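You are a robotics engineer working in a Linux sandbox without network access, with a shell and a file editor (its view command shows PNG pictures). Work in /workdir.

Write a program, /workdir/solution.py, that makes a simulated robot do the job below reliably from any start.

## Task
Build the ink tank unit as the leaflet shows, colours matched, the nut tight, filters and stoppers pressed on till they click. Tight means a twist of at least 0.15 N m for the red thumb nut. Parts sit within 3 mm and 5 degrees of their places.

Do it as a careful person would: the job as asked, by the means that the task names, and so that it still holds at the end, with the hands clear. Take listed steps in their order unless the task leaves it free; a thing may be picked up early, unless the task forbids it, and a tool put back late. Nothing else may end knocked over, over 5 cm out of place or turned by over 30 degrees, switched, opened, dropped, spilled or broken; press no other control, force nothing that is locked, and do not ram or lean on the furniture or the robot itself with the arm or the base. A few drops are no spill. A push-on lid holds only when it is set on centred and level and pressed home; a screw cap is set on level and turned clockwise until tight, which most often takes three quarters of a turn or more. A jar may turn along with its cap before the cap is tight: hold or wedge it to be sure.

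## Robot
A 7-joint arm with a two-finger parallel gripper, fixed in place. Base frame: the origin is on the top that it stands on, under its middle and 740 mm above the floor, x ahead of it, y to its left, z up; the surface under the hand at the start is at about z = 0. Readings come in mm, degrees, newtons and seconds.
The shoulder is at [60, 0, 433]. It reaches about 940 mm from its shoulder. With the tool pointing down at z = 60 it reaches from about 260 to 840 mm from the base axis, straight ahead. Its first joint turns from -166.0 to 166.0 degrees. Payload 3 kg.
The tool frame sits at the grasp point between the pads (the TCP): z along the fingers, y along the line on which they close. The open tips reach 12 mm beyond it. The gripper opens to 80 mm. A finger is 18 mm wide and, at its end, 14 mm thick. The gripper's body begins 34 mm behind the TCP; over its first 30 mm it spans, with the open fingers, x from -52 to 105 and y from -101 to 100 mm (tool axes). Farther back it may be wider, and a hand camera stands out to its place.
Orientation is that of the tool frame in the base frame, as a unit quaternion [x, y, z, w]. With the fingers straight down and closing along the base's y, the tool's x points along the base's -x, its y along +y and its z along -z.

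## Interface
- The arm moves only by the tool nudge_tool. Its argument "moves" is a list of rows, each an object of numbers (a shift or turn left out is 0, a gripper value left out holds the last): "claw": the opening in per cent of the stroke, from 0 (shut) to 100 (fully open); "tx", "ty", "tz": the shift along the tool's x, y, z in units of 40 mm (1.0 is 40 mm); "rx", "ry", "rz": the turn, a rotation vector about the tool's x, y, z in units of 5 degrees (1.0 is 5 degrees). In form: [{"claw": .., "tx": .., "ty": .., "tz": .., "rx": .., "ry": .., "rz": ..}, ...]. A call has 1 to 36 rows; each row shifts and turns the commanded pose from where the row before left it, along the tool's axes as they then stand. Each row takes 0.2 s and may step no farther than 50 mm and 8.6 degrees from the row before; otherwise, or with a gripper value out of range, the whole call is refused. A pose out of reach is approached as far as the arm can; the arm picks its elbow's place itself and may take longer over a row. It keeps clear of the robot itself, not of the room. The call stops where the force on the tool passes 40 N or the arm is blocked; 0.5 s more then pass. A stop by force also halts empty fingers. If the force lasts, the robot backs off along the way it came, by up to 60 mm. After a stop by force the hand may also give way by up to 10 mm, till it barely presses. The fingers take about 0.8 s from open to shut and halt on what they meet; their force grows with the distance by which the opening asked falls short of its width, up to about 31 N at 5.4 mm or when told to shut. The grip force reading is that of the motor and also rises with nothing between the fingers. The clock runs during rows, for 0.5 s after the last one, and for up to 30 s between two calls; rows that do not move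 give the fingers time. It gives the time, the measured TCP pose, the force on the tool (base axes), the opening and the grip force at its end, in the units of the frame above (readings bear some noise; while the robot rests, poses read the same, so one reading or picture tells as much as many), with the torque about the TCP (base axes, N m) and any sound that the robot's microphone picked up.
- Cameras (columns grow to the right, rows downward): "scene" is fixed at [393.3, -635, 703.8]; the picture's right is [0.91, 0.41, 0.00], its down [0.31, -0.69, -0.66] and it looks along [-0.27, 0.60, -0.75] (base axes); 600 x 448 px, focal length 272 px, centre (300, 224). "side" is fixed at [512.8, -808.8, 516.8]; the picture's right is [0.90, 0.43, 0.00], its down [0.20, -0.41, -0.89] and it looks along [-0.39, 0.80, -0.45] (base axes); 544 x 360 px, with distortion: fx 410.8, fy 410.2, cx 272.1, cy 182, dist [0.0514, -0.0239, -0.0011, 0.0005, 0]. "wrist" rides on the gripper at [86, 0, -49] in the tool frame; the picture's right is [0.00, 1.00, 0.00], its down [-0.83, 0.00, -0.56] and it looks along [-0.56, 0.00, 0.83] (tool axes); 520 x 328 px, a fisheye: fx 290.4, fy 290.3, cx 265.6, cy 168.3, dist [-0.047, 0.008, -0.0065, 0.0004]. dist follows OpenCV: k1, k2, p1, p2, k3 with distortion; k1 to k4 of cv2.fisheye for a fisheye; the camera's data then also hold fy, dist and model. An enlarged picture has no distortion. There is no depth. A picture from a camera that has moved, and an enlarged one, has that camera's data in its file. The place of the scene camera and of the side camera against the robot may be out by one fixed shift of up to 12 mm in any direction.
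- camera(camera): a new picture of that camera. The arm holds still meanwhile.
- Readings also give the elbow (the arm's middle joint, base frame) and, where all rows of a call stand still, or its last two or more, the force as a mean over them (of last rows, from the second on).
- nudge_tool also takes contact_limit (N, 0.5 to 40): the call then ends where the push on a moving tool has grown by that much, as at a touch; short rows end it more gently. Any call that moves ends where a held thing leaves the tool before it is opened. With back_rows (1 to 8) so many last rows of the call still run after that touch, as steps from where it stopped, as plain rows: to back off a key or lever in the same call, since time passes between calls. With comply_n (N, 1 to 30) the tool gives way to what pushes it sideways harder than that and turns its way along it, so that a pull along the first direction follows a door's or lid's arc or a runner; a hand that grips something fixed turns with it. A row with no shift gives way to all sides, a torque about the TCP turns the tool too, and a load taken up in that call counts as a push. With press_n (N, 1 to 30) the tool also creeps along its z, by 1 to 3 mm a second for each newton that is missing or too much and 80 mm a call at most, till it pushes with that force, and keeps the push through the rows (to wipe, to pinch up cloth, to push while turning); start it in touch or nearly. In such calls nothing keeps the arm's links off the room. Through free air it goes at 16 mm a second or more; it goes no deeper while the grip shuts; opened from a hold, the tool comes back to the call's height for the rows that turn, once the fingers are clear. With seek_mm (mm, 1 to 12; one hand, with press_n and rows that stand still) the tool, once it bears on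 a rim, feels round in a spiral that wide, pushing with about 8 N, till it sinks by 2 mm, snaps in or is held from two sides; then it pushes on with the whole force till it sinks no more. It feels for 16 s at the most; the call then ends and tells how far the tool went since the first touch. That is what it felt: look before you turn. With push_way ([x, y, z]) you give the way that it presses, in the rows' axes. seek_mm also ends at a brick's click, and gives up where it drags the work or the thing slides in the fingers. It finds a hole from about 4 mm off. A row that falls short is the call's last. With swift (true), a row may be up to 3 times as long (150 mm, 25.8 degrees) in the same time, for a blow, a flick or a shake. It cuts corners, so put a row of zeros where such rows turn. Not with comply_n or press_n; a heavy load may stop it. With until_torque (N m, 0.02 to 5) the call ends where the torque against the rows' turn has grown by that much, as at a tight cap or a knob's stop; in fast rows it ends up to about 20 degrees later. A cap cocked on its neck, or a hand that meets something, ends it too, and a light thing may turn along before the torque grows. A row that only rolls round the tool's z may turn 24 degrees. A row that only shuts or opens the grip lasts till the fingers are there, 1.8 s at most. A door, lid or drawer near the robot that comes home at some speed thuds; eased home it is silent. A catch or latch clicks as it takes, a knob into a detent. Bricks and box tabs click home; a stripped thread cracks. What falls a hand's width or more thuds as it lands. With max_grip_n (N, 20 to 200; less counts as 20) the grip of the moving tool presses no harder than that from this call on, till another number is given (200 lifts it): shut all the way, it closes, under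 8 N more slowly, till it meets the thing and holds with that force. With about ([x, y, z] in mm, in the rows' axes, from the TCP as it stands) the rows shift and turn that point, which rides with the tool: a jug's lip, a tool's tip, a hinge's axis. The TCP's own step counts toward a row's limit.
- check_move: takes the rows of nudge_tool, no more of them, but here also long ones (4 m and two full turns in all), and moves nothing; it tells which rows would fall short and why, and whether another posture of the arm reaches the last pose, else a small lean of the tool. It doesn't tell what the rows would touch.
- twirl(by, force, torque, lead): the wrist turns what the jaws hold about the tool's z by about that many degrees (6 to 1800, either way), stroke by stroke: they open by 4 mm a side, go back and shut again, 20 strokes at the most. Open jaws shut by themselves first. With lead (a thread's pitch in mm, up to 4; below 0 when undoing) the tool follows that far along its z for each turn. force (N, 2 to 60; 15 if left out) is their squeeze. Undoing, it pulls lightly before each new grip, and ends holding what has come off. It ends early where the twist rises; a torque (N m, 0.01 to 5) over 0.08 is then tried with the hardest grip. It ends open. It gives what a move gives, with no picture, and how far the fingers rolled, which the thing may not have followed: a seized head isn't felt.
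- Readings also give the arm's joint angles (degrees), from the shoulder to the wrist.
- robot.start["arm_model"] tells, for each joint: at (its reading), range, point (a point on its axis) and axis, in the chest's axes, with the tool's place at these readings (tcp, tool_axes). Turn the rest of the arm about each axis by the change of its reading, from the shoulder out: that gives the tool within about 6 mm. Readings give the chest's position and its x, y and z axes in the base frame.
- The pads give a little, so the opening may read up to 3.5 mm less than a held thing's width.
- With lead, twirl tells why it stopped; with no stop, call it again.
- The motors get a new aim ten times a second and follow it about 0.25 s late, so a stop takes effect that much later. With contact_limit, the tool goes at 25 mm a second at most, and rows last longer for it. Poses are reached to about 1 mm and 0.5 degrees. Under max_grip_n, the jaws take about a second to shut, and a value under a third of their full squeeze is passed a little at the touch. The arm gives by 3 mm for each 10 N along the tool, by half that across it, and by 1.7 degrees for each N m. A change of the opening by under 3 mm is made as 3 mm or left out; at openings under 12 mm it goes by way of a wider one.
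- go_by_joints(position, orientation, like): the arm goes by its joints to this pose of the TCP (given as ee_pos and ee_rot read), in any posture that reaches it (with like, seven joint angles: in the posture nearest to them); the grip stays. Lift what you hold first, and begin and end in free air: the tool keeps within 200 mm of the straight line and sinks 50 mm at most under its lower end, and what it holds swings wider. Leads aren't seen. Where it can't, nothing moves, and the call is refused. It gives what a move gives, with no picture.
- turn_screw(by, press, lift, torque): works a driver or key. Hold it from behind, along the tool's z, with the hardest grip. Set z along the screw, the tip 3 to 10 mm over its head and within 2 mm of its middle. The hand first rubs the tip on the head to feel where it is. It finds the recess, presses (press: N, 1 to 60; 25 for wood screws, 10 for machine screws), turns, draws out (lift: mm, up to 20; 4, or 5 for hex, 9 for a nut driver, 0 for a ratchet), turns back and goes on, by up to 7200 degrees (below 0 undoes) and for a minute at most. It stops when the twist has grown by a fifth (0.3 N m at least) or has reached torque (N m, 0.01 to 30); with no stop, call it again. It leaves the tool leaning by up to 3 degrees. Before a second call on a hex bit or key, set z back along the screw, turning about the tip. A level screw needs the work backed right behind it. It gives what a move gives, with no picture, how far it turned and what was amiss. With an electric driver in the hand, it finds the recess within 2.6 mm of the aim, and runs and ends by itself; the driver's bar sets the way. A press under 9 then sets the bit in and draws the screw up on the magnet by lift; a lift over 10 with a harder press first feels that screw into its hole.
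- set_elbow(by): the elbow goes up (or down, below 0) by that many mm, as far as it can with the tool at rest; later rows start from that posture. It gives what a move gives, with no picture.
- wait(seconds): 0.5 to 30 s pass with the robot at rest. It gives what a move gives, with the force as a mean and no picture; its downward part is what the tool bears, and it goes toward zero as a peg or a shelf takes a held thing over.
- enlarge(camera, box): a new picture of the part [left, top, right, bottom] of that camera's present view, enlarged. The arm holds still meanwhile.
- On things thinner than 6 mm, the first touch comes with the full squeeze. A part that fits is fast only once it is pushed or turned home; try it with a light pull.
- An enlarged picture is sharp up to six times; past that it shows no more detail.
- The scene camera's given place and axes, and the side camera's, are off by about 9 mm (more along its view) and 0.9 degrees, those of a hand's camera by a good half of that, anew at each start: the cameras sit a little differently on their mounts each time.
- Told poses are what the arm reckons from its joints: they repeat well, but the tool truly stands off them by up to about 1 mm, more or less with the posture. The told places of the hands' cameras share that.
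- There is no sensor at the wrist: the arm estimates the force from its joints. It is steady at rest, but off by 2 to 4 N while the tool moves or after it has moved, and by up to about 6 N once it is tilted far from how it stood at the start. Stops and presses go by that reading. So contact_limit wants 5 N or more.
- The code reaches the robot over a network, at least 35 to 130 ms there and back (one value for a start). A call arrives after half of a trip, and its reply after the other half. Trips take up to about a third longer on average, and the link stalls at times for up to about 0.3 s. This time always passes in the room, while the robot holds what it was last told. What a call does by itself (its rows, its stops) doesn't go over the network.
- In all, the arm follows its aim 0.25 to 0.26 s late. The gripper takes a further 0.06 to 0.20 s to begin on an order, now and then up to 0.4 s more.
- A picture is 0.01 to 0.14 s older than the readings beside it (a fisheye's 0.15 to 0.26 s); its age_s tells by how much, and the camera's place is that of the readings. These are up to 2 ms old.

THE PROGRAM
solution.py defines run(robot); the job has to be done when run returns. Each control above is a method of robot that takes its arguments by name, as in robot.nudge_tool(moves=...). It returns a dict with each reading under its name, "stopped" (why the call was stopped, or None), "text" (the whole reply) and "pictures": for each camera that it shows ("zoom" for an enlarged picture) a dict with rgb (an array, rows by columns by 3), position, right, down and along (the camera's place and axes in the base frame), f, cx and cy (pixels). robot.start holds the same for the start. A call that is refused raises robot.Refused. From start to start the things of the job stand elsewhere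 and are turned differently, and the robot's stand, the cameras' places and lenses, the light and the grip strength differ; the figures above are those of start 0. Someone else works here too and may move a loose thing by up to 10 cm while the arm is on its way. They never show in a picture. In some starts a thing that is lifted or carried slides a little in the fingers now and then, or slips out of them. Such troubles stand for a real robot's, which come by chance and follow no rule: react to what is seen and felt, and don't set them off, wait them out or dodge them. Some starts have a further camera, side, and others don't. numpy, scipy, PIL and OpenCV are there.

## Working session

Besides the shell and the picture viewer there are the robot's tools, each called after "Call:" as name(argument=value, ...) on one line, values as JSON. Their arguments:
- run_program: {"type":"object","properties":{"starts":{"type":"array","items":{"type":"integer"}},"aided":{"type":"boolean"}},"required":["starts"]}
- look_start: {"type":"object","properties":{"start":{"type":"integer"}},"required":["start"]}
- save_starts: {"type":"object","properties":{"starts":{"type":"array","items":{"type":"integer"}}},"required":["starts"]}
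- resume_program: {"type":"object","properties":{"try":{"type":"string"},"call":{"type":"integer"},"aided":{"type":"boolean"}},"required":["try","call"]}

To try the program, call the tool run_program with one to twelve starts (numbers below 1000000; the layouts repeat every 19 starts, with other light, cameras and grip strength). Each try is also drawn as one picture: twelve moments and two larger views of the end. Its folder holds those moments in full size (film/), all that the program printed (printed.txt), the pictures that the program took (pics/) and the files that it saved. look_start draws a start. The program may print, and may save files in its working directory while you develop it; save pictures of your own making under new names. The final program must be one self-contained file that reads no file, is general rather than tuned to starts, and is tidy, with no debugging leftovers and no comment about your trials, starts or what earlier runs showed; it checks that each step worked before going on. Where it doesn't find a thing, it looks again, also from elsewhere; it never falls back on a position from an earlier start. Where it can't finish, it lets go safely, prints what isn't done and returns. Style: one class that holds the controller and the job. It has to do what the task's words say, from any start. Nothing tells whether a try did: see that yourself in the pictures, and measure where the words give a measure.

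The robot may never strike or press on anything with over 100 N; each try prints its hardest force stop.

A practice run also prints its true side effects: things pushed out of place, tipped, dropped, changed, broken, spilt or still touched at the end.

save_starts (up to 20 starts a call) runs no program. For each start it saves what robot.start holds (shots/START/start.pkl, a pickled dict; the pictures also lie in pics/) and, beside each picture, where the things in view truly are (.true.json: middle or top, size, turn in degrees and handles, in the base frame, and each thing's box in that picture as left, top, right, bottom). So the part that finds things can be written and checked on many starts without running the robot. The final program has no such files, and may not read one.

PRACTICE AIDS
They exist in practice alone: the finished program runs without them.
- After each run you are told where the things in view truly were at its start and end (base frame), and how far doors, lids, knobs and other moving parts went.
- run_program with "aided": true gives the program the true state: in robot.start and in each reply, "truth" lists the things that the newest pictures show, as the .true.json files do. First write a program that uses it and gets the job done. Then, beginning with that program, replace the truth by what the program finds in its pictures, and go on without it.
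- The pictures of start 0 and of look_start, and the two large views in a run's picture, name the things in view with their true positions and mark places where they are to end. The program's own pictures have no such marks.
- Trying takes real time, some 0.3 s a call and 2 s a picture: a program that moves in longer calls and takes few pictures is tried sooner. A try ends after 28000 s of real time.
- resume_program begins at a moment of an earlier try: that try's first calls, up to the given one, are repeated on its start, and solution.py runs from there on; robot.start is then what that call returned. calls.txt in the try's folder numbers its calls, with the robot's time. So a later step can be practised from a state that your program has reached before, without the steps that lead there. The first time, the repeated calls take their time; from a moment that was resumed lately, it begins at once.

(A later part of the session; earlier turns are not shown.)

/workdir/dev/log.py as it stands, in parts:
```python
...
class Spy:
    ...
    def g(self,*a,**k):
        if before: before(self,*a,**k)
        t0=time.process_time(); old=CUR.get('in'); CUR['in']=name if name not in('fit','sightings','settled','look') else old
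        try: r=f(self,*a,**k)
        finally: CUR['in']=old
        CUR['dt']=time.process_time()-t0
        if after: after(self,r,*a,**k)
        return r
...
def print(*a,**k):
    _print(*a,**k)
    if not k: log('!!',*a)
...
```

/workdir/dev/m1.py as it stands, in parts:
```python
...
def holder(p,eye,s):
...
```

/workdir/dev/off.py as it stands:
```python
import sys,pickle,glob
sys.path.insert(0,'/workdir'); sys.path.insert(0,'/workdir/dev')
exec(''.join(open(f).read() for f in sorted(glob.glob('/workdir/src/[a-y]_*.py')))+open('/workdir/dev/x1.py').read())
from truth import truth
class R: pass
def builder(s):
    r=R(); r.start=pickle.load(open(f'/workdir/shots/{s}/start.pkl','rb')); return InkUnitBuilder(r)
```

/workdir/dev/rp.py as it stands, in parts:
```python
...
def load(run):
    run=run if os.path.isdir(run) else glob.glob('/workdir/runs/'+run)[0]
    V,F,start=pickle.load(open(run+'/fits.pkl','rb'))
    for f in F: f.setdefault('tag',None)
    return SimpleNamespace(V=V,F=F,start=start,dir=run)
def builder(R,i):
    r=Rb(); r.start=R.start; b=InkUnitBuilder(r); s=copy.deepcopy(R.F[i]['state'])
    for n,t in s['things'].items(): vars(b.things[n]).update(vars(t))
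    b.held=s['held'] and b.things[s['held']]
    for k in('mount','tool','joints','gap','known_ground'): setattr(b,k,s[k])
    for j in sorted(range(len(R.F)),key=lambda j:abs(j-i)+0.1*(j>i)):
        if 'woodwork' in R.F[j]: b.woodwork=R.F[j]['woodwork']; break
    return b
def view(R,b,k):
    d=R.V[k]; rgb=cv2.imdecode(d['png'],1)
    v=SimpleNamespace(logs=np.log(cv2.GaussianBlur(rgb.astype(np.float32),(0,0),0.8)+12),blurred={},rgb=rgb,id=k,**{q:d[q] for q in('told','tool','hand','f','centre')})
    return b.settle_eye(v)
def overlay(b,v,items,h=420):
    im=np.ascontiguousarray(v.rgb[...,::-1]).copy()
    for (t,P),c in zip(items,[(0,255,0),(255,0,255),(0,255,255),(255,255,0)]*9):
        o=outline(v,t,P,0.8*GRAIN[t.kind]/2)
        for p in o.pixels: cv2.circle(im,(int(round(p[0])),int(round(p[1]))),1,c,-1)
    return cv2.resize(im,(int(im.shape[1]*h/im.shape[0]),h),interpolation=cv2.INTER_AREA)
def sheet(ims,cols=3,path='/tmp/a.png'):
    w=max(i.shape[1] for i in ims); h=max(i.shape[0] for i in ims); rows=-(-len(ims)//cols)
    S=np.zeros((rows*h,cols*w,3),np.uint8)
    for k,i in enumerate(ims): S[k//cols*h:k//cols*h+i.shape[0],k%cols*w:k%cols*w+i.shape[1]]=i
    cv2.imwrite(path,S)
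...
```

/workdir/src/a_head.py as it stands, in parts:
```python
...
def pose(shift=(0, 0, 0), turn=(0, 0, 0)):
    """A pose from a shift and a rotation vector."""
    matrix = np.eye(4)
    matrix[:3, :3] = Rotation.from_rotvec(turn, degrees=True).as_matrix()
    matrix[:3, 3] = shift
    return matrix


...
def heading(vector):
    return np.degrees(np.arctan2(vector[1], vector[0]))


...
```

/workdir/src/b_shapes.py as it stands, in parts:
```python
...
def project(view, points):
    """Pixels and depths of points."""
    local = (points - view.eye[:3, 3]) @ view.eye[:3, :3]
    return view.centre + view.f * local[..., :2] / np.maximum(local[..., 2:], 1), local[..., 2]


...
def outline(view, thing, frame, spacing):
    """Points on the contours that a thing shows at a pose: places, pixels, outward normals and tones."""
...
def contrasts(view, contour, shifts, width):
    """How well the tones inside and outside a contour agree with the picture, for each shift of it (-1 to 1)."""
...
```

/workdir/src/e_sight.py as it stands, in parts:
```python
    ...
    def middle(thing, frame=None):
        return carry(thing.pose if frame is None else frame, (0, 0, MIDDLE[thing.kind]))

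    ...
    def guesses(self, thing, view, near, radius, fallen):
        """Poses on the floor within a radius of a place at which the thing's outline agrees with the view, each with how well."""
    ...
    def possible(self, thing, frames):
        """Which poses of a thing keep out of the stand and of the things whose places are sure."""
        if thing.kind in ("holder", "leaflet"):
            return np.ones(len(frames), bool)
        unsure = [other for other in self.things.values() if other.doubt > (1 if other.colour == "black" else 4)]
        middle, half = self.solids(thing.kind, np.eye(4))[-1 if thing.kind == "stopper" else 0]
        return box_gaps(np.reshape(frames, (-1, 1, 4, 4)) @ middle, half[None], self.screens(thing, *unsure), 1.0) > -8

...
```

```bash
cd /workdir && cat src/h_job.py; cat dev/log.py dev/rp.py dev/sub.py; ls dev runs
```

```text
    # ------------------------------------------------------------------ handling

    def lower(self, goal, slow):
        """Goes down to the goal, the last `slow` mm gently. Gives the height that is left if a touch stops it."""
        above = raised(goal, min(slow, self.tool[2, 3] - goal[2, 3]))
        reply = self.nudge(self.rows(above, 5.0) + self.rows(goal, 1.5, start=above), contact_limit=TOUCH)
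        return self.tool[2, 3] - goal[2, 3] if reply["stopped"] else 0.0

    def press(self, force, **options):
        """Pushes straight down."""
        return self.nudge([{}] * 10, press_n=force, push_way=(-self.tool[2, :3]).tolist(), **options)

    def check_hold(self):
        if self.gap < self.held.width - 4:
            raise RuntimeError(f"the {self.held.name} slipped in the fingers")

    def let_go(self, slack, rise):
        """Opens the fingers a little, notes where the part stays and goes up."""
        thing, self.held = self.held, None
        self.place(thing, self.tool @ thing.grip, 2.0)
        self.set_opening(max(thing.width + slack, self.gap))
        self.line(raised(self.tool, rise), 10.0)

    def pick(self, thing, take):
        """Takes a part, after a last look at it from just above, and lifts it."""
        self.set_opening(take.opening)
        self.go(take.joints)
        fit = self.settled(thing, thing.pose, [self.look(self.middle(thing), CLOSE_UP[thing.kind][1])])
        change = fit.pose @ np.linalg.inv(thing.pose)
        if fit.views and (fit.share < SEEN - 0.1 or np.linalg.norm(turn_of(change)) > 8
                          or np.linalg.norm(self.middle(thing, fit.pose) - self.middle(thing)) > 3.5):
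            raise RuntimeError(f"the {thing.name} is no longer where it was")
        self.place(thing, fit.pose)
        goal = change @ take.tool
        self.line(raised(goal, self.tool[2, 3] - goal[2, 3]))
        if self.lower(goal, 4.0) > 3.0:
            raise RuntimeError(f"something was in the way of the fingers at the {thing.name}")
        self.held, thing.grip, thing.width = thing, np.linalg.inv(self.tool) @ goal @ take.grip, take.width
        thing.grip[1, 3] -= self.middle(thing, thing.grip)[1]
        self.set_opening(0)
        self.rest()
        if not -4.0 < self.gap - take.width < 1.5:
            self.let_go(SLACK, 0)
            raise RuntimeError(f"the fingers didn't get a good hold of the {thing.name}")
        start = self.tool
        for shift in self.way_up():
            self.line(pose(shift) @ start, 10.0)
        self.check_hold()

    def check_grip(self):
        """Sees how the part lies in the fingers."""
        thing = self.held
        self.check_hold()
        frame = self.tool @ thing.grip
        view = self.look(self.middle(thing, frame), {"tank": 130, "bar": 200}.get(thing.kind, 45))
        pads, fits = self.tool @ pose((0, 0, PAD_Z)), []
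        for turn, search, play in [(0, 0, 1), (0, 4, 1), (0, 0, 6)] + [(turn, 8, 6) for turn in (0, 10, -10, 22, -22, 40, -40)]:
            guess = pads @ pose(turn=(0, turn, 0)) @ np.linalg.inv(pads) @ frame
            fits.append(self.fit(thing, guess, [view], search, (1.2, 0.3, 1.2, 0.7, play, 0.7), pads, slop=0.1))
            fits[-1].evidence -= 0.1 * play
            if fits[0].share > SEEN + 0.3:
                break
        best = max(fits, key=lambda fit: fit.evidence)
        if best.share < SEEN - 0.1:
            raise RuntimeError(f"I can't make out how the {thing.name} lies in the fingers")
        thing.grip = np.linalg.inv(self.tool) @ best.pose

    def lay_down(self):
        """Lays the held part on a clear place, so that it is well to take again."""
        thing = self.held
        plan = self.laying(thing, thing.grip, thing.width, self.resting_poses(thing, thing.pose))
        if plan is None:
            raise RuntimeError(f"I find no place to lay the {thing.name} down")
        self.go(plan.joints)
        self.check_hold()
        self.lower(raised(plan.goal @ np.linalg.inv(thing.grip), -4.0), 14.0)
        self.let_go(SLACK, APPROACH)

    # ------------------------------------------------------------------ assembling

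    def sight_unit(self, thing):
        """Renews from here where the unit stands, and the tank on which a part is to sit. Gives the picture."""
        view = self.look(self.seat(thing)[:3, 3], 160)
        level = raised(self.holder.pose, TABLE - self.holder.pose[2, 3])
        fit = max((self.fit(self.holder, level, [view], search, (3, 3, 0.4, 0.05, 0.05, 1), slop=0.05) for search in (0, 6)),
                  key=lambda fit: fit.evidence)
        if fit.share < SEEN - 0.15:
            self.holder.doubt = 5.0
            raise RuntimeError("the unit is no longer where it was")
        self.place(self.holder, fit.pose)
        if thing.kind in PORT_Y:
            tank = self.things[f"{thing.colour} tank"]
            fit = self.fit(tank, tank.pose, [view], 1, (0.5, 0.5, 0.2, 0.2, 0.2, 0.7), slop=0.05)
            if fit.share > SEEN:
                self.place(tank, fit.pose)
        return view

    def over_seat(self, thing, frame):
        """How high a part at this pose is above its seat, or None if it isn't in line with that."""
        offset = np.linalg.inv(self.seat(thing)) @ frame
        upright = (abs(offset[2, 2]) if thing.kind in ("nut", "bar") else offset[2, 2]) > 0.985
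        x, y, z = self.middle(thing, offset)
        return z - MIDDLE[thing.kind] if upright and np.hypot(x, y) < 4 else None

    def sight_in(self, thing):
        """Brings the held part over its seat by sight. Gives the plan and the tool's pose with the part home."""
        for _ in range(3):
            plan = self.setting(thing, thing.grip, thing.width)
            if plan.cost == np.inf or not self.fit_grip(thing.kind, thing.grip):
                raise RuntimeError(f"the {thing.name} can't be set in as it is held")
            self.go(plan.joints)
            planned = self.seat(thing) @ plan.spin @ np.linalg.inv(thing.grip)
            self.check_grip()
            self.sight_unit(thing)
            goal = self.seat(thing) @ plan.spin @ np.linalg.inv(thing.grip)
            change = np.linalg.inv(planned) @ goal
            if np.linalg.norm(change[:3, 3]) < 4 and np.linalg.norm(turn_of(change)) < 3:
                self.line(raised(goal, self.tool[2, 3] - goal[2, 3]))
                return plan, goal
        raise RuntimeError(f"the {thing.name} doesn't stay put in the fingers")

    def set_on(self, thing):
        """Feels the held part onto its seat, and presses it on if it is one that clicks."""
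        entry, clicks = ENTRY[thing.kind], thing.kind in PORT_Y
        for _ in range(3):
            plan, goal = self.sight_in(thing)
            self.clicked = False
            if self.lower(raised(goal, entry - 2), 6.0) < 0.5:
                self.lower(raised(goal, plan.short or -1.0), 6.0)
            self.check_hold()
            if (self.tool[2, 3] - goal[2, 3] > {"nut": 8.0}.get(thing.kind, plan.short + 2.0)
                    or clicks and not (plan.short or self.clicked)):
                self.press(8.0 if plan.short else PRESS[thing.kind], seek_mm=3 if thing.kind in TURNED else 4)
                self.check_hold()
            left = self.tool[2, 3] - goal[2, 3]
            if self.clicked or left < (entry - 1.5 if thing.kind in TURNED else 3.0):
                thing.begun = True
                return
            self.line(raised(self.tool, HOVER[thing.kind] - left), 10.0)
        raise RuntimeError(f"the {thing.name} doesn't go in")

    def height_on_seat(self, thing):
        """How far above its seat a part stands, as seen from here."""
        view, seat = self.sight_unit(thing), self.seat(thing)
        if thing.kind in TURNED:
            view = self.look(self.middle(thing, seat), 70)
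        tilt = 3 if thing.kind in TURNED else 1
        fit = max((self.fit(thing, raised(seat, height), [view], search, (0.5, 0.5, 3, tilt, tilt, 1), slop=0.2)
                   for height in (0, 3, 6, 9) for search in (0, 2)), key=lambda fit: fit.evidence)
        height = self.over_seat(thing, fit.pose)
        if fit.share < SEEN - 0.05 or height is None:
            thing.begun = False
            raise RuntimeError(f"I don't see the {thing.name} on its seat")
        self.place(thing, raised(seat, height), 0.3)
        return height

    def come_over(self, thing, tools, opening):
        """Takes the empty hand above the best of some poses at a part on its seat. Gives that pose, set by sight."""
        joints, costs = self.ways_down(tools, self.obstacles(thing), opening, HOVER[thing.kind])
        if thing.kind == "nut":
            costs += self.twirl_costs(joints)
        if costs.min() == np.inf:
            raise RuntimeError(f"I find no way to the {thing.name}")
        self.set_opening(opening)
        self.go(joints[costs.argmin()])
        before = thing.pose[:3, 3]
        self.height_on_seat(thing)
        goal = pose(thing.pose[:3, 3] - before) @ tools[costs.argmin()]
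        self.line(raised(goal, self.tool[2, 3] - goal[2, 3]))
        return goal

    def tighten(self, nut):
        """Runs the nut down the stud till the twist is reached. Tells whether it was."""
        if self.held is None:
            grips = spun(hand_pose(carry(nut.pose, (0, 0, GRIP_AT["nut"][0] + PAD_Z)), 0), 20)
            if self.lower(self.come_over(nut, grips, nut.width + 12), 4.0) > 2:
                raise RuntimeError("something was in the way of the fingers at the nut")
            self.held, nut.grip = nut, np.linalg.inv(self.tool) @ nut.pose
        start, tight = self.tool[:2, 3], False
        for _ in range(14):
            tight = "rose to the torque" in self.note(self.robot.twirl(by=300, torque=TIGHT, lead=THREAD_PITCH))["text"]
            if tight or self.room(self.joints)[:6].min() < 3 or np.linalg.norm(self.tool[:2, 3] - start) > 4:
                break
        self.let_go(SLACK, HOVER["nut"])
        return tight

    def press_home(self, thing):
        """Presses on a part's top with the shut fingers. Tells whether it clicked."""
        top = carry(thing.pose, (0, 0, TURNED[thing.kind][-1][2]))
        self.clicked = False
        self.lower(raised(self.come_over(thing, spun(hand_pose(top + (0, 0, FINGER_TIP), 0), 15), 0.0), -5.0), 9.0)
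        self.press(PRESS[thing.kind] + 2)
        self.line(raised(self.tool, HOVER[thing.kind]), 10.0)
        return self.clicked

    def make_fast(self, thing):
        """Lets go of a part on its seat, tightens it or presses it home, and checks that it sits."""
        if thing.kind == "nut":
            sits = self.tighten(thing) and self.height_on_seat(thing) < 1.8
        elif thing.kind in PORT_Y:
            sits = self.held is thing and self.clicked
            if self.held:
                self.let_go(RELEASE, HOVER[thing.kind])
                self.place(thing, raised(self.seat(thing), 2.0), 0.3)
            sits = sits or self.press_home(thing) or self.press_home(thing) or self.height_on_seat(thing) < 0.7
        else:
            if self.held:
                self.let_go(SLACK, 45.0)
            sits = thing.begun = self.height_on_seat(thing) < 2.0
        if not sits:
            raise RuntimeError(f"the {thing.name} doesn't sit fast yet")
        self.place(thing, self.seat(thing), 0.3)
        thing.seated = True

    # ------------------------------------------------------------------ the job

    def work_on(self, thing):
        """One go at a part: finds it, takes it, and builds it in or lays it down better."""
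        if self.holder.doubt > 1:
            self.locate(self.holder)
        if not (self.held or thing.begun):
            self.locate(thing)
            height = self.over_seat(thing, thing.pose)
            thing.begun = height is not None and height < (ENTRY[thing.kind] if thing.kind in TURNED else 2.0) and (
                thing.kind != "tank" or thing.pose[:3, 1] @ self.holder.pose[:3, 1] > 0)
        if not (self.held or thing.begun):
            self.watch_tanks(self.middle(thing))
            take = self.direct_take(thing)
            self.pick(thing, take or self.roundabout_take(thing))
            if not take:
                return self.lay_down()
        if not thing.begun:
            self.set_on(thing)
        self.make_fast(thing)

    def recover(self):
        """Gets the hand up after something went wrong, and empty unless it is the unit that has moved."""
        thing = self.held
        if thing:
            height = self.over_seat(thing, self.tool @ thing.grip)
            if thing.begun or height is not None and height < ENTRY[thing.kind] - 1.5:
                self.let_go(RELEASE if thing.kind in PORT_Y else SLACK, 0.0)
        self.rest()
        if self.held and self.gap < 2.5:
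            self.held, fallen = None, self.tool @ thing.grip
            self.place(thing, raised(fallen, TABLE - corners(self.solids(thing.kind, fallen))[:, 2].min()), 5.0)
            thing.tries -= 0.8
        for rise in (60, 40, 20, 10):
            tools = np.array([raised(self.tool, height) for height in np.linspace(0, rise, 7)])
            gaps = self.clearance(tools, self.screens(), self.gap, load=self.load())
            if self.tool[2, 3] < 160 and gaps.min() >= min(gaps[0], 2) - 1:
                self.line(tools[-1], 10.0)
                break
        if self.held and self.holder.doubt <= 1:
            self.lay_down()

    def next_part(self):
        """The part to work on: of the first kind that isn't built in, the one that gave the least trouble."""
        for kind in ("tank", "bar", "nut", "filter", "stopper"):
            waiting = [thing for thing in self.things.values() if thing.kind == kind and not thing.seated]
            if waiting:
                return self.held or min(waiting, key=lambda thing: (thing.doubt < 5, thing.tries // 2))
        return None

    def stand_clear(self):
        """Lets go of anything held where it can do no harm, and takes the hand away."""
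        def set_down():
            if self.held:
                self.lower(raised(self.tool, -self.tool[2, 3]), 30.0)
                self.let_go(SLACK, APPROACH)

        for step in (self.recover, self.recover, set_down, lambda: self.go_high(heading(self.tool[:3, 3]))):
            with suppress(RuntimeError, self.robot.Refused):
                step()

    def build(self):
        troubles = 0
        while (thing := self.next_part()) and thing.tries < MOST_TRIES and troubles < MOST_TROUBLES:
            try:
                if troubles:
                    self.recover()
                thing = self.next_part()
                thing.tries += 1
                if self.known_ground is None:
                    self.get_bearings()
                    self.survey()
                self.work_on(thing)
                troubles = 0
            except (RuntimeError, self.robot.Refused) as trouble:
                print(f"Trouble with the {thing.name}: {trouble}.")
                troubles += 1
        self.stand_clear()
        missing = [thing.name for thing in self.things.values() if thing.kind in ENTRY and not thing.seated]
        print(f"Not done: {', '.join(missing)}." if missing else "The ink tank unit is built.")


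def run(robot):
    InkUnitBuilder(robot).build()


# ---- practice harness
import time,pickle,copy,sys,traceback
np.set_printoptions(precision=1,suppress=True,linewidth=200)
LOG=open('log.txt','w'); FITS=[]; VIEWS=[]; CUR={}
def log(*a): print(*a,file=LOG,flush=True)
class Spy:
    def __init__(s,r): s.r=r; s.n=0; s.truth={}; s.t=0
    def __getattr__(s,k):
        a=getattr(s.r,k)
        if k in('start','Refused'): return a
        def call(**kw):
            s.n+=1
            try: r=a(**kw)
            except s.r.Refused as e: log('   #%d'%s.n,k,'REFUSED',e); s.n-=1; raise
            s.t=r.get('time',s.t)
            for t in r.get('truth',[]) or []: s.truth[t['name']]=t
            if k=='enlarge': s.rgb=r['pictures']['zoom']['rgb']; return r
            extra=[l for l in r['text'].split('\n') if l.strip() and not l.startswith(('time','ee_','force:','ft_','finger','gripper_','joint a','joints allow','mean force','elbow','chest','truth'))]
            opts={q:v for q,v in kw.items() if q in('contact_limit','press_n','seek_mm','by')}
            if opts or r['stopped'] or 'sound' in r['text'] or 'heard' in r['text'] or (k=='nudge_tool' and kw['moves'][0].get('claw')==0) or 0:
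                log('   #%d'%s.n,k,opts,np.array(r['ee_pos']),'F',np.array(r['force']),'gap',r['finger_gap'],np.array(r['joint angles']).round() if k=='twirl' or r['stopped'] and 'limit' in r['stopped'] else '',' | '.join(extra).split('; the commanded')[0][:260],repr(r['heard']) if 'heard' in r else '')
            return r
        return call
def wrap(name,after=None,before=None):
    f=getattr(InkUnitBuilder,name)
    def g(self,*a,**k):
        if before: before(self,*a,**k)
        t0=time.process_time(); old=CUR.get('in'); CUR['in']=name if name not in('fit','sightings','settled','look') else old
        try: r=f(self,*a,**k)
        finally: CUR['in']=old
        CUR['dt']=time.process_time()-t0
        if after: after(self,r,*a,**k)
        return r
    setattr(InkUnitBuilder,name,g)
def state(b): return copy.deepcopy(dict(things=b.things,held=b.held and b.held.name,mount=b.mount,tool=b.tool,joints=b.joints,gap=b.gap,known_ground=b.known_ground))
def terr(b,t,P):
    n={'holder':'ink tank holder','thumb nut':'red thumb nut'}.get(t.name,t.name.replace(' tank',' ink tank').replace(' filter',' air filter'))
    u=b.robot.truth.get(n)
    if not u or t.kind=='leaflet': return ''
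    c=carry(P,(0,0,{'tank':41.5,'bar':0,'holder':52.5}.get(t.kind) if t.kind not in TURNED else TURNED[t.kind][-1][2]/2))
    return 'err %s'%(c-u['centre'])
def after_look(b,v,*a):
    v.id=len(VIEWS); VIEWS.append(dict(png=cv2.imencode('.jpg',b.robot.rgb,[1,98,cv2.IMWRITE_JPEG_SAMPLING_FACTOR,cv2.IMWRITE_JPEG_SAMPLING_FACTOR_444])[1],told=v.told,tool=v.tool,hand=v.hand,f=v.f,centre=v.centre,tag=CUR.get('in')))
wrap('look',after_look)
def after_fit(b,r,t,guess,views,*a,**k):
    if CUR.get('s') or t.kind=='fingers': return
    FITS.append(dict(name=t.name,views=[v.id for v in views],guess=guess,pose=r.pose,args=a,kw=k,state=state(b),tag=CUR.get('in'),fn='fit'))
    d=r.pose@np.linalg.inv(guess)
    log('  fit%d'%(len(FITS)-1),CUR.get('in'),t.name,'share %.2f ev %.1f'%(r.share,r.evidence),'moved',b.middle(t,r.pose)-b.middle(t,guess),turn_of(d),terr(b,t,r.pose))
wrap('fit',after_fit)
def after_s(b,F,t,views,*a,**k):
    CUR['s']=0; FITS.append(dict(name=t.name,views=[v.id for v in views],pose=F[0].pose if F else None,args=a,kw=k,state=state(b),tag=CUR.get('in'),fn='sightings'))
    log('  sight%d'%(len(FITS)-1),CUR.get('in'),t.name,['%.2f/%.1f'%(f.share,f.evidence) for f in F[:3]],*([b.middle(t,F[0].pose),'axis',F[0].pose[:3,2],terr(b,t,F[0].pose)] if F else []),'%.1fs'%CUR['dt'])
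wrap('sightings',after_s,lambda *a,**k:CUR.update(s=1))
for n in('get_bearings','survey','examine','locate','check_grip','sight_unit','watch_tanks','search','come_over'): wrap(n)
wrap('mount_by_fingers',lambda b,r:log('fingers',r[0]))
wrap('work_on',None,lambda b,t:log('== %s call %d t %.0f cpu %.0f'%(t.name,b.robot.n,b.robot.t,time.process_time())))
def after_take(b,r,t):
    FITS.append(dict(name=t.name,state=state(b),woodwork=b.woodwork,fn='take'))
    log('  take%d'%(len(FITS)-1),None if r is None else 'cost %.1f w %.0f tool z %s at %s part in hand %s'%(r.cost,r.width,r.tool[:3,2].round(2).tolist(),r.tool[:3,3],r.grip[:3,3]),'%.1fs'%CUR['dt'])
wrap('direct_take',after_take); wrap('roundabout_take',after_take); wrap('pick')
wrap('set_on',lambda b,r,t:log('  set_on done')); wrap('lower',lambda b,r,*a:log('  lower left %.1f'%r))
wrap('height_on_seat',lambda b,r,t:log('  height',r))
wrap('lay_down',lambda b,r:log('  laid'))
wrap('route',lambda b,r,j:r is None and log('  NO ROUTE',b.joints,j))
wrap('recover',None,lambda b:log('  RECOVER'))
wrap('face',lambda b,r,*a,**k:r or log('  NO FACE',a[:2]))
_print=print
def print(*a,**k):
    _print(*a,**k)
    if not k: log('!!',*a)
def run(robot):
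    b=InkUnitBuilder(Spy(robot))
    try: b.build()
    finally:
        log('end t %.0f cpu %.0f calls %d'%(b.robot.t,time.process_time(),b.robot.n))
        pickle.dump((VIEWS,FITS,robot.start),open('fits.pkl','wb'))
"""replay helper: load fits.pkl of a run"""
import sys,pickle,copy,numpy as np,cv2,glob,os
from types import SimpleNamespace
np.set_printoptions(precision=1,suppress=True,linewidth=200)
src=''.join(open(f).read() for f in sorted(glob.glob('/workdir/src/[a-y]_*.py')))
exec(compile(src,'sol','exec'),globals())
class Rb:
    class Refused(Exception): pass
def load(run):
    run=run if os.path.isdir(run) else glob.glob('/workdir/runs/'+run)[0]
    V,F,start=pickle.load(open(run+'/fits.pkl','rb'))
    for f in F: f.setdefault('tag',None)
    return SimpleNamespace(V=V,F=F,start=start,dir=run)
def builder(R,i):
    r=Rb(); r.start=R.start; b=InkUnitBuilder(r); s=copy.deepcopy(R.F[i]['state'])
    for n,t in s['things'].items(): vars(b.things[n]).update(vars(t))
    b.held=s['held'] and b.things[s['held']]
    for k in('mount','tool','joints','gap','known_ground'): setattr(b,k,s[k])
    for j in sorted(range(len(R.F)),key=lambda j:abs(j-i)+0.1*(j>i)):
        if 'woodwork' in R.F[j]: b.woodwork=R.F[j]['woodwork']; break
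    return b
def view(R,b,k):
    d=R.V[k]; rgb=cv2.imdecode(d['png'],1)
    v=SimpleNamespace(logs=np.log(cv2.GaussianBlur(rgb.astype(np.float32),(0,0),0.8)+12),blurred={},rgb=rgb,id=k,**{q:d[q] for q in('told','tool','hand','f','centre')})
    return b.settle_eye(v)
def overlay(b,v,items,h=420):
    im=np.ascontiguousarray(v.rgb[...,::-1]).copy()
    for (t,P),c in zip(items,[(0,255,0),(255,0,255),(0,255,255),(255,255,0)]*9):
        o=outline(v,t,P,0.8*GRAIN[t.kind]/2)
        for p in o.pixels: cv2.circle(im,(int(round(p[0])),int(round(p[1]))),1,c,-1)
    return cv2.resize(im,(int(im.shape[1]*h/im.shape[0]),h),interpolation=cv2.INTER_AREA)
def sheet(ims,cols=3,path='/tmp/a.png'):
    w=max(i.shape[1] for i in ims); h=max(i.shape[0] for i in ims); rows=-(-len(ims)//cols)
    S=np.zeros((rows*h,cols*w,3),np.uint8)
    for k,i in enumerate(ims): S[k//cols*h:k//cols*h+i.shape[0],k%cols*w:k%cols*w+i.shape[1]]=i
    cv2.imwrite(path,S)
def show(R,ids,cols=3,h=380):
    ims=[]
    for i in ids:
        f=R.F[i]; b=builder(R,i); t=b.things[f['name']]
        for k in f['views'][:3]:
            im=overlay(b,view(R,b,k),[(t,f['pose'])] if f['pose'] is not None else [],h); cv2.putText(im,'%d %s'%(i,f['name']),(5,18),0,0.6,(255,255,255),2); ims.append(im)
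    sheet(ims,cols)
if __name__=='__main__':
    show(load(sys.argv[1]),[int(a) for a in sys.argv[2:]])
def sub(f,a,b,n=1):
    f='/workdir/src/'+{'A':'a_head','B':'b_shapes','C':'c_motion','D':'d_look','E':'e_sight','F':'f_find','G':'g_plan','H':'h_job'}[f]+'.py'
    s=open(f).read(); assert s.count(a)>=1,(f,a); assert n==0 or s.count(a)==1,('many',f,a); open(f,'w').write(s.replace(a,b))
dev:
base.py
c1.py
c2.py
cal.pkl
cal2.pkl
e1.py
e2.py
e3.py
e4.py
e5.py
e6.py
e7.py
e8.py
e9.py
fit0.py
l1.py
log.py
m1.py
m2.py
m3.py
m4.py
m5.py
m6.py
m7.py
mont.py
mv.py
off.py
p1.py
par.pkl
par2.pkl
rp.py
src_old
sub.py
things20.pkl
things21.pkl
things22.pkl
things23.pkl
things25.pkl
things26.pkl
things27.pkl
things28.pkl
things29.pkl
thingst0.pkl
thingst5.pkl
v0.py
v1.py
v2.py
v3.py
v4.py
v5.py
v6.py
v7.py
v8.py
x0.py
x1.py

runs:
002_start4
004_start4
005_start4
006_start4
007_start4
008_start4
009_start4
010_start4
011_start4
012_start4
013_start4
014_start0
014_start5
015_start20
015_start21
015_start22
015_start23
015_start25
015_start26
015_start27
015_start28
015_start29
016_start23
016_start27
017_start4
018_start0
018_start1
018_start2
018_start3
019_start0
020_start0
021_start0
022_start0
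023_start3
```

```bash
cd /workdir && grep -n "survey" runs/018_start2/log.txt | head -30; ls /tmp/*.py | head -30
```

```text
10:  sight8 survey cyan tank ['0.82/8.0', '0.82/8.0', '0.59/3.7'] [268.5 238.6  41.4] axis [-0. -0.  1.] err [-0.5 -1.4 -2.6] 1.3s
11:  sight9 survey magenta tank ['0.76/4.4', '0.76/4.4', '0.64/2.7'] [404.5 139.3  37.1] axis [ 0. -0.  1.] err [-0.5 -0.7 -0.9] 0.9s
12:  sight10 survey yellow tank ['0.82/6.7', '0.82/6.6', '0.62/3.5'] [195.5 238.5  42.3] axis [-0.  0.  1.] err [ 0.5 -1.5 -1.7] 1.4s
13:  sight11 survey black tank ['0.50/1.3', '0.49/1.1', '0.48/1.1'] [294.2 136.   39.1] axis [ 0. -0.  1.] err [-121.7 -103.1   -4.9] 9.7s
14:  sight12 survey thumb nut ['0.87/4.1'] [ 362.6 -298.4   12.5] axis [-0.1 -0.   1. ] err [-0.4  0.6 -1.5] 0.1s
15:  sight13 survey cyan filter ['0.69/2.6', '0.33/-0.6', '0.32/-0.7'] [ 363.4 -242.9   12.6] axis [0.7 0.7 0.1] err [-1.   0.7 -2.4] 0.4s
16:  sight14 survey magenta filter ['0.73/3.3', '0.37/-0.3', '0.30/-0.6'] [ 284.4 -231.1   14.7] axis [-0.5 -0.9 -0. ] err [-0.4  0.4 -0.3] 0.4s
17:  sight15 survey yellow filter ['0.67/2.4', '0.38/-0.2', '0.36/-0.4'] [360.4  16.6   8.2] axis [-1.  -0.1  0. ] err [-0.1 -0.4 -0.8] 0.5s
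18:  sight16 survey black filter ['0.76/3.3', '0.44/0.4', '0.42/0.2'] [ 418.  -232.3   12.7] axis [-0.4 -0.9  0. ] err [-0.8  0.1 -2.3] 4.8s
19:  sight17 survey cyan stopper ['0.67/2.0', '0.57/1.2', '0.55/1.0'] [ 214.6 -395.7    8.1] axis [1.  0.3 0.1] err [-0.6  0.9  0. ] 0.2s
20:  sight18 survey magenta stopper ['0.69/1.5', '0.51/0.5', '0.27/-0.6'] [  19.5 -161.3    9.4] axis [-0.9 -0.3  0. ] err [-0.3  0.1  1.4] 0.2s
21:  sight19 survey yellow stopper ['0.72/2.3', '0.60/1.4', '0.59/1.3'] [ 227.  -324.8   13.5] axis [-0.9  0.4  0.1] err [-0.8  0.7 -0.7] 0.3s
22:  sight20 survey black stopper ['0.51/0.6', '0.37/-0.2', '0.36/-0.3'] [300.6 243.9  10.2] axis [ 0.2  1.  -0.1] err [126.3 415.7  -3.7] 3.5s
23:  sight21 survey clamp bar ['0.93/10.4', '0.93/10.4', '0.78/7.0'] [286.2 358.3  17.7] axis [-0. -0.  1.] err [ 0.2 -1.7 -1.3] 5.5s
/tmp/e.py
/tmp/m.py
/tmp/t.py
/tmp/t2.py
```

```bash
cd /workdir && cat /tmp/t.py; echo ----; cat /tmp/t2.py; cat > /tmp/s1.py <<'E'
import sys; sys.path.insert(0,'/workdir/dev')
from rp import *
R=load('018_start2'); f=R.F[11]; b=builder(R,11)
ims=[]
for k in f['views']:
    v=view(R,b,k); ims.append(overlay(b,v,[],400))
sheet(ims,4)
E
python3 /tmp/s1.py
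```

```text
exec(open('/workdir/dev/off.py').read())
np.set_printoptions(precision=1,suppress=True,linewidth=250)
for s in (0,3):
  b=builder(s); truth_things(b,list(truth(s).values())); nominal_trays(b)
  for k in ('tank','bar','nut','filter'):
    for t in b.things.values():
        if t.kind==k: t.pose=b.seat(t); t.doubt=0
  for col in ('yellow','magenta'):
    t=b.things[col+' stopper']; S=b.seat(t); yaws=np.arange(-180,180,10)
    print(s,col); print('      ',' '.join('%4d'%y for y in yaws))
    for p,h in ((44,17),(44,19),(50,17),(50,19)):
        T=hand_pose((0,0,0),0,p); T[:3,3]=np.array([h,0,8])-PAD_Z*T[:3,2]; T[2,3]=12*np.cos(np.radians(p))+8.7*np.sin(np.radians(p))+.8
        G=np.linalg.inv(pose((0,0,8),(0,90,0)))@T
        tools=np.array([raised(S@pose(turn=(0,0,y-heading(-G[:3,0])))@G,3.5) for y in yaws])
        g=np.min([b.clearance(raised(tools,z),b.obstacles(t),19.5,16) for z in (0,4,10,20)],0); q,c=b.postures(tools,b.obstacles(t),32)
        print(p,h,'g',' '.join('%4.1f'%x if x>-9 else '   -' for x in g)); print('      c',' '.join('%4.0f'%x for x in c))
----
exec(open('/tmp/t.py').read().split("J=np")[0])
t=b.things['yellow tank']
for yaw in (0,180):
  for p in (-22,22):
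    T=t.pose@hand_pose((0,0,70),yaw,p); P=H@pose((32,0,10))@hand_pose((0,0,70),yaw,p)
    print(yaw,p,b.inverse([T,raised(T,40),raised(T,95),P,raised(P,115)])[1])
t=b.things['bar']
for yaw in (0,180):
  for p in (-22,0,22):
    T=t.pose@hand_pose((0,0,6),yaw,p); P=H@pose((0,0,90))@hand_pose((0,0,6),yaw,p)
    print(yaw,p,b.inverse([T,raised(T,40),raised(T,110),P,raised(P,60)])[1],b.clearance([T],b.obstacles(t),30))
```

View /tmp/a.png

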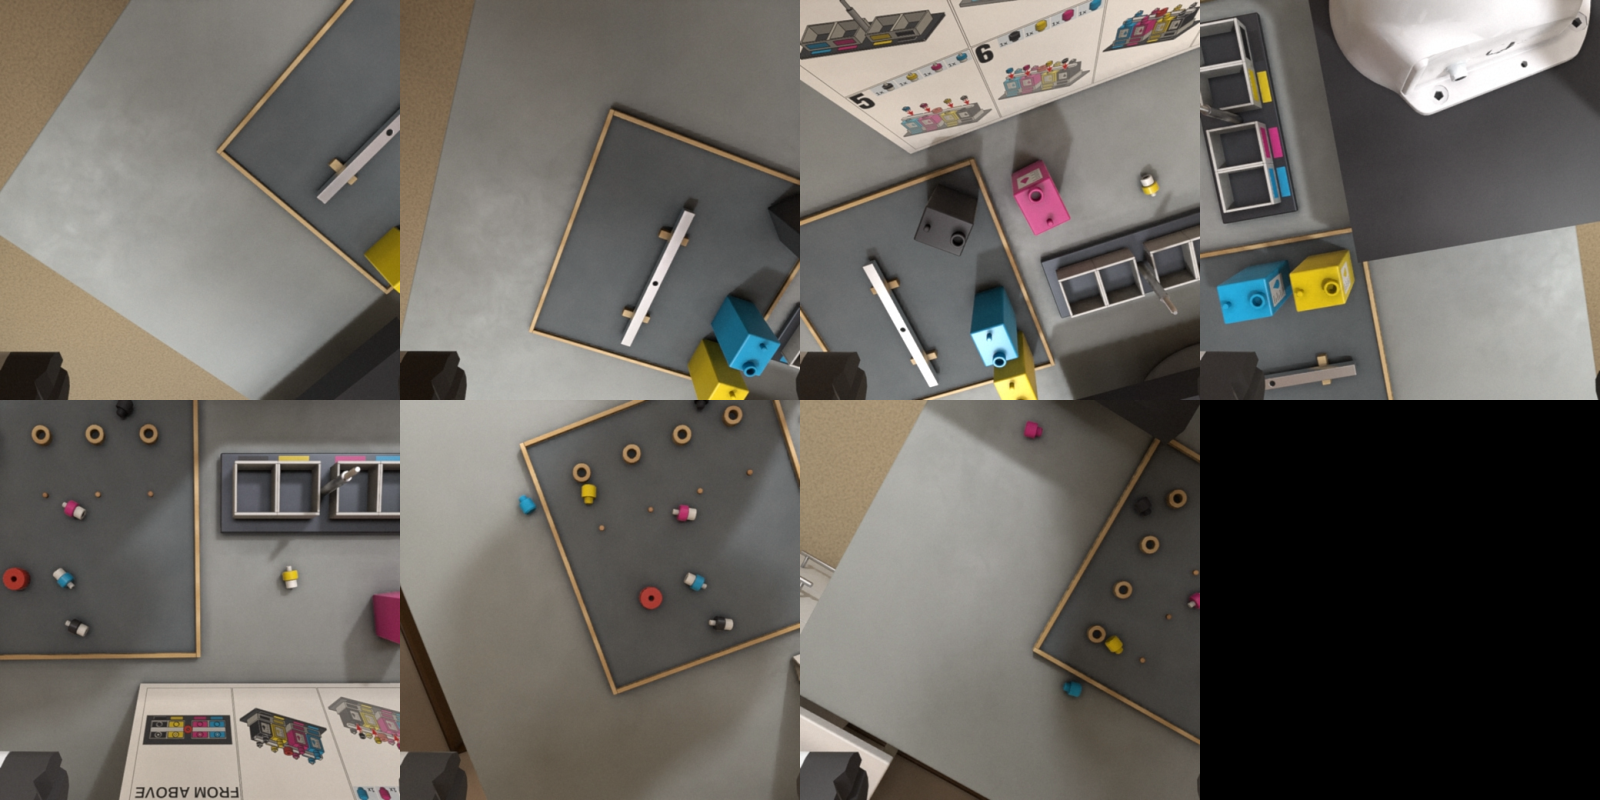

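```bash
cd /workdir && cat > /tmp/s2.py <<'E'
import sys,time; sys.path.insert(0,'/workdir/dev')
from rp import *
R=load('018_start2'); f=R.F[11]; b=builder(R,11)
t=b.things['black tank']
V=[view(R,b,k) for k in f['views']]
G=[(g[0],i,g[1]) for i,v in enumerate(V) for g in b.guesses(t,v,b.holder.pose[:3,3],750,False)]
G.sort(key=lambda g:-g[0])
ok=b.possible(t,[g[2] for g in G])
n=0
for (s,i,P),o in zip(G,ok):
    if o:
        n+=1
        if n<45: print('%.2f'%s,i,b.middle(t,P),round(heading(P[:3,0])))
T=pose((416,239,6.3),(0,0,-43))
v=V[2]; scale=v.f/np.linalg.norm(b.middle(t,T)-v.eye[:3,3]); print(scale)
for yaw in range(-60,-20,5):
    T=pose((416,239,6.3),(0,0,yaw))
    grid=np.array(list(product(np.arange(-8,9,1.),repeat=2)))
    a=contrasts(v,outline(v,t,T,8),grid*scale,max(1.2,3.2*scale)); print(yaw,a.max().round(2),grid[a.argmax()],np.sort(a)[::-1][[1,3,8,16]].round(2).tolist())
E
python3 /tmp/s2.py
```

```text
0.67 2 [419.1 232.2  40.6] -30
0.66 2 [423.1 230.5  40.6] -45
0.65 2 [419.1 232.2  40.6] 150
0.62 2 [419.1 232.2  40.6] 135
0.60 2 [427.1 228.9  40.6] -60
0.60 2 [428.3 219.7  40.6] -90
0.59 2 [416.5 237.7  40.6] -15
0.59 2 [446.3 208.1  40.6] 120
0.56 2 [423.1 230.5  40.6] 165
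0.54 2 [336.  206.3  40.7] 150
0.53 2 [346.  123.   40.6] -165
0.53 2 [441.4 218.6  40.6] 90
0.53 2 [341.5 124.3  40.6] 0
0.53 2 [341.5 124.3  40.6] 180
0.53 2 [442.5 209.6  40.7] 105
0.53 2 [419.1 232.2  40.6] -75
0.52 2 [329.9 204.   40.6] 135
0.52 2 [350.4 121.7  40.6] -150
0.52 6 [ 173.  -206.8   40.6] 15
0.50 2 [248.6 194.4  40.6] -75
0.50 2 [347.6 101.1  40.6] 150
0.50 1 [319.  233.8  40.6] -90
0.50 2 [346.2  97.2  40.6] -15
0.50 2 [355.6 203.7  40.6] -120
0.50 2 [355.6 203.7  40.6] -105
0.49 2 [320.4 221.3  40.6] -90
0.49 2 [349.7  29.5  40.6] -150
0.49 2 [452.1 119.6  40.6] 180
0.49 2 [323.8 201.6  40.6] -75
0.49 2 [326.8 209.7  40.6] -45
0.49 2 [267.3 197.7  40.6] -90
0.49 2 [322.1 211.4  40.6] -30
0.49 2 [350.4 121.7  40.6] -30
0.48 2 [325.3 205.6  40.6] -60
0.48 2 [337.5 210.4  40.6] 165
0.48 5 [ 204.6 -351.3   40.6] -90
0.48 2 [354.1 199.8  40.6] -135
0.48 1 [344.6 267.4  40.6] 75
0.48 6 [ 185.8 -342.5   40.6] -165
0.48 1 [311.3 239.6  40.6] 0
0.48 2 [335.6 121.7  40.6] 15
0.47 2 [351.8 125.6  40.6] -135
0.47 1 [341.7 275.5  40.7] 45
0.47 2 [343.7 199.   40.6] 180
1.1955528022721762
-60 0.64 [ 2. -2.] [0.64, 0.63, 0.62, 0.61]
-55 0.71 [ 2. -2.] [0.7, 0.7, 0.68, 0.67]
-50 0.74 [ 2. -1.] [0.74, 0.73, 0.72, 0.69]
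-45 0.75 [ 2. -1.] [0.74, 0.73, 0.7, 0.68]
-40 0.67 [3. 1.] [0.67, 0.67, 0.66, 0.64]
-35 0.68 [ 4. -8.] [0.68, 0.66, 0.63, 0.6]
-30 0.69 [ 3. -8.] [0.69, 0.68, 0.67, 0.63]
-25 0.68 [ 2. -6.] [0.68, 0.68, 0.67, 0.66]
```

```bash
cd /workdir && cat >> /tmp/s2.py <<'E'
ims=[]
def crop(P):
    im=np.ascontiguousarray(v.rgb[...,::-1]).copy()
    im=np.clip(im.astype(float)*2,0,255).astype(np.uint8)
    c=project(v,b.middle(t,T))[0].astype(int)
    im=cv2.resize(im[c[1]-80:c[1]+80,c[0]-80:c[0]+80],None,fx=3,fy=3)
    if P is not None:
        o=outline(v,t,P,2)
        for p in o.pixels: cv2.circle(im,tuple(((p-c+80+0.5)*3).astype(int).tolist()),1,(0,255,0),-1)
    return im
ims.append(crop(None))
for s,i,P in G[:2]:
    fit=b.fit(t,P,V,7,slop=1.0); print(fit.share,b.middle(t,fit.pose),heading(fit.pose[:3,0]),fit.views)
    ims+= [crop(P),crop(fit.pose)]
fit=b.fit(t,pose((416,239,6.3),(0,0,-43)),V,7,slop=1.0); ims.append(crop(fit.pose)); print(fit.share,b.middle(t,fit.pose),fit.views)
sheet(ims,3)
E
python3 /tmp/s2.py | tail -3
```

```text
0.3256749108123831 [418.  235.1  36. ] -35.41509239416094 2
0.41959535032964523 [295.3 121.5  38.9] -179.98723027142097 3
0.7414945962150388 [416.5 238.2  43.1] 2
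```

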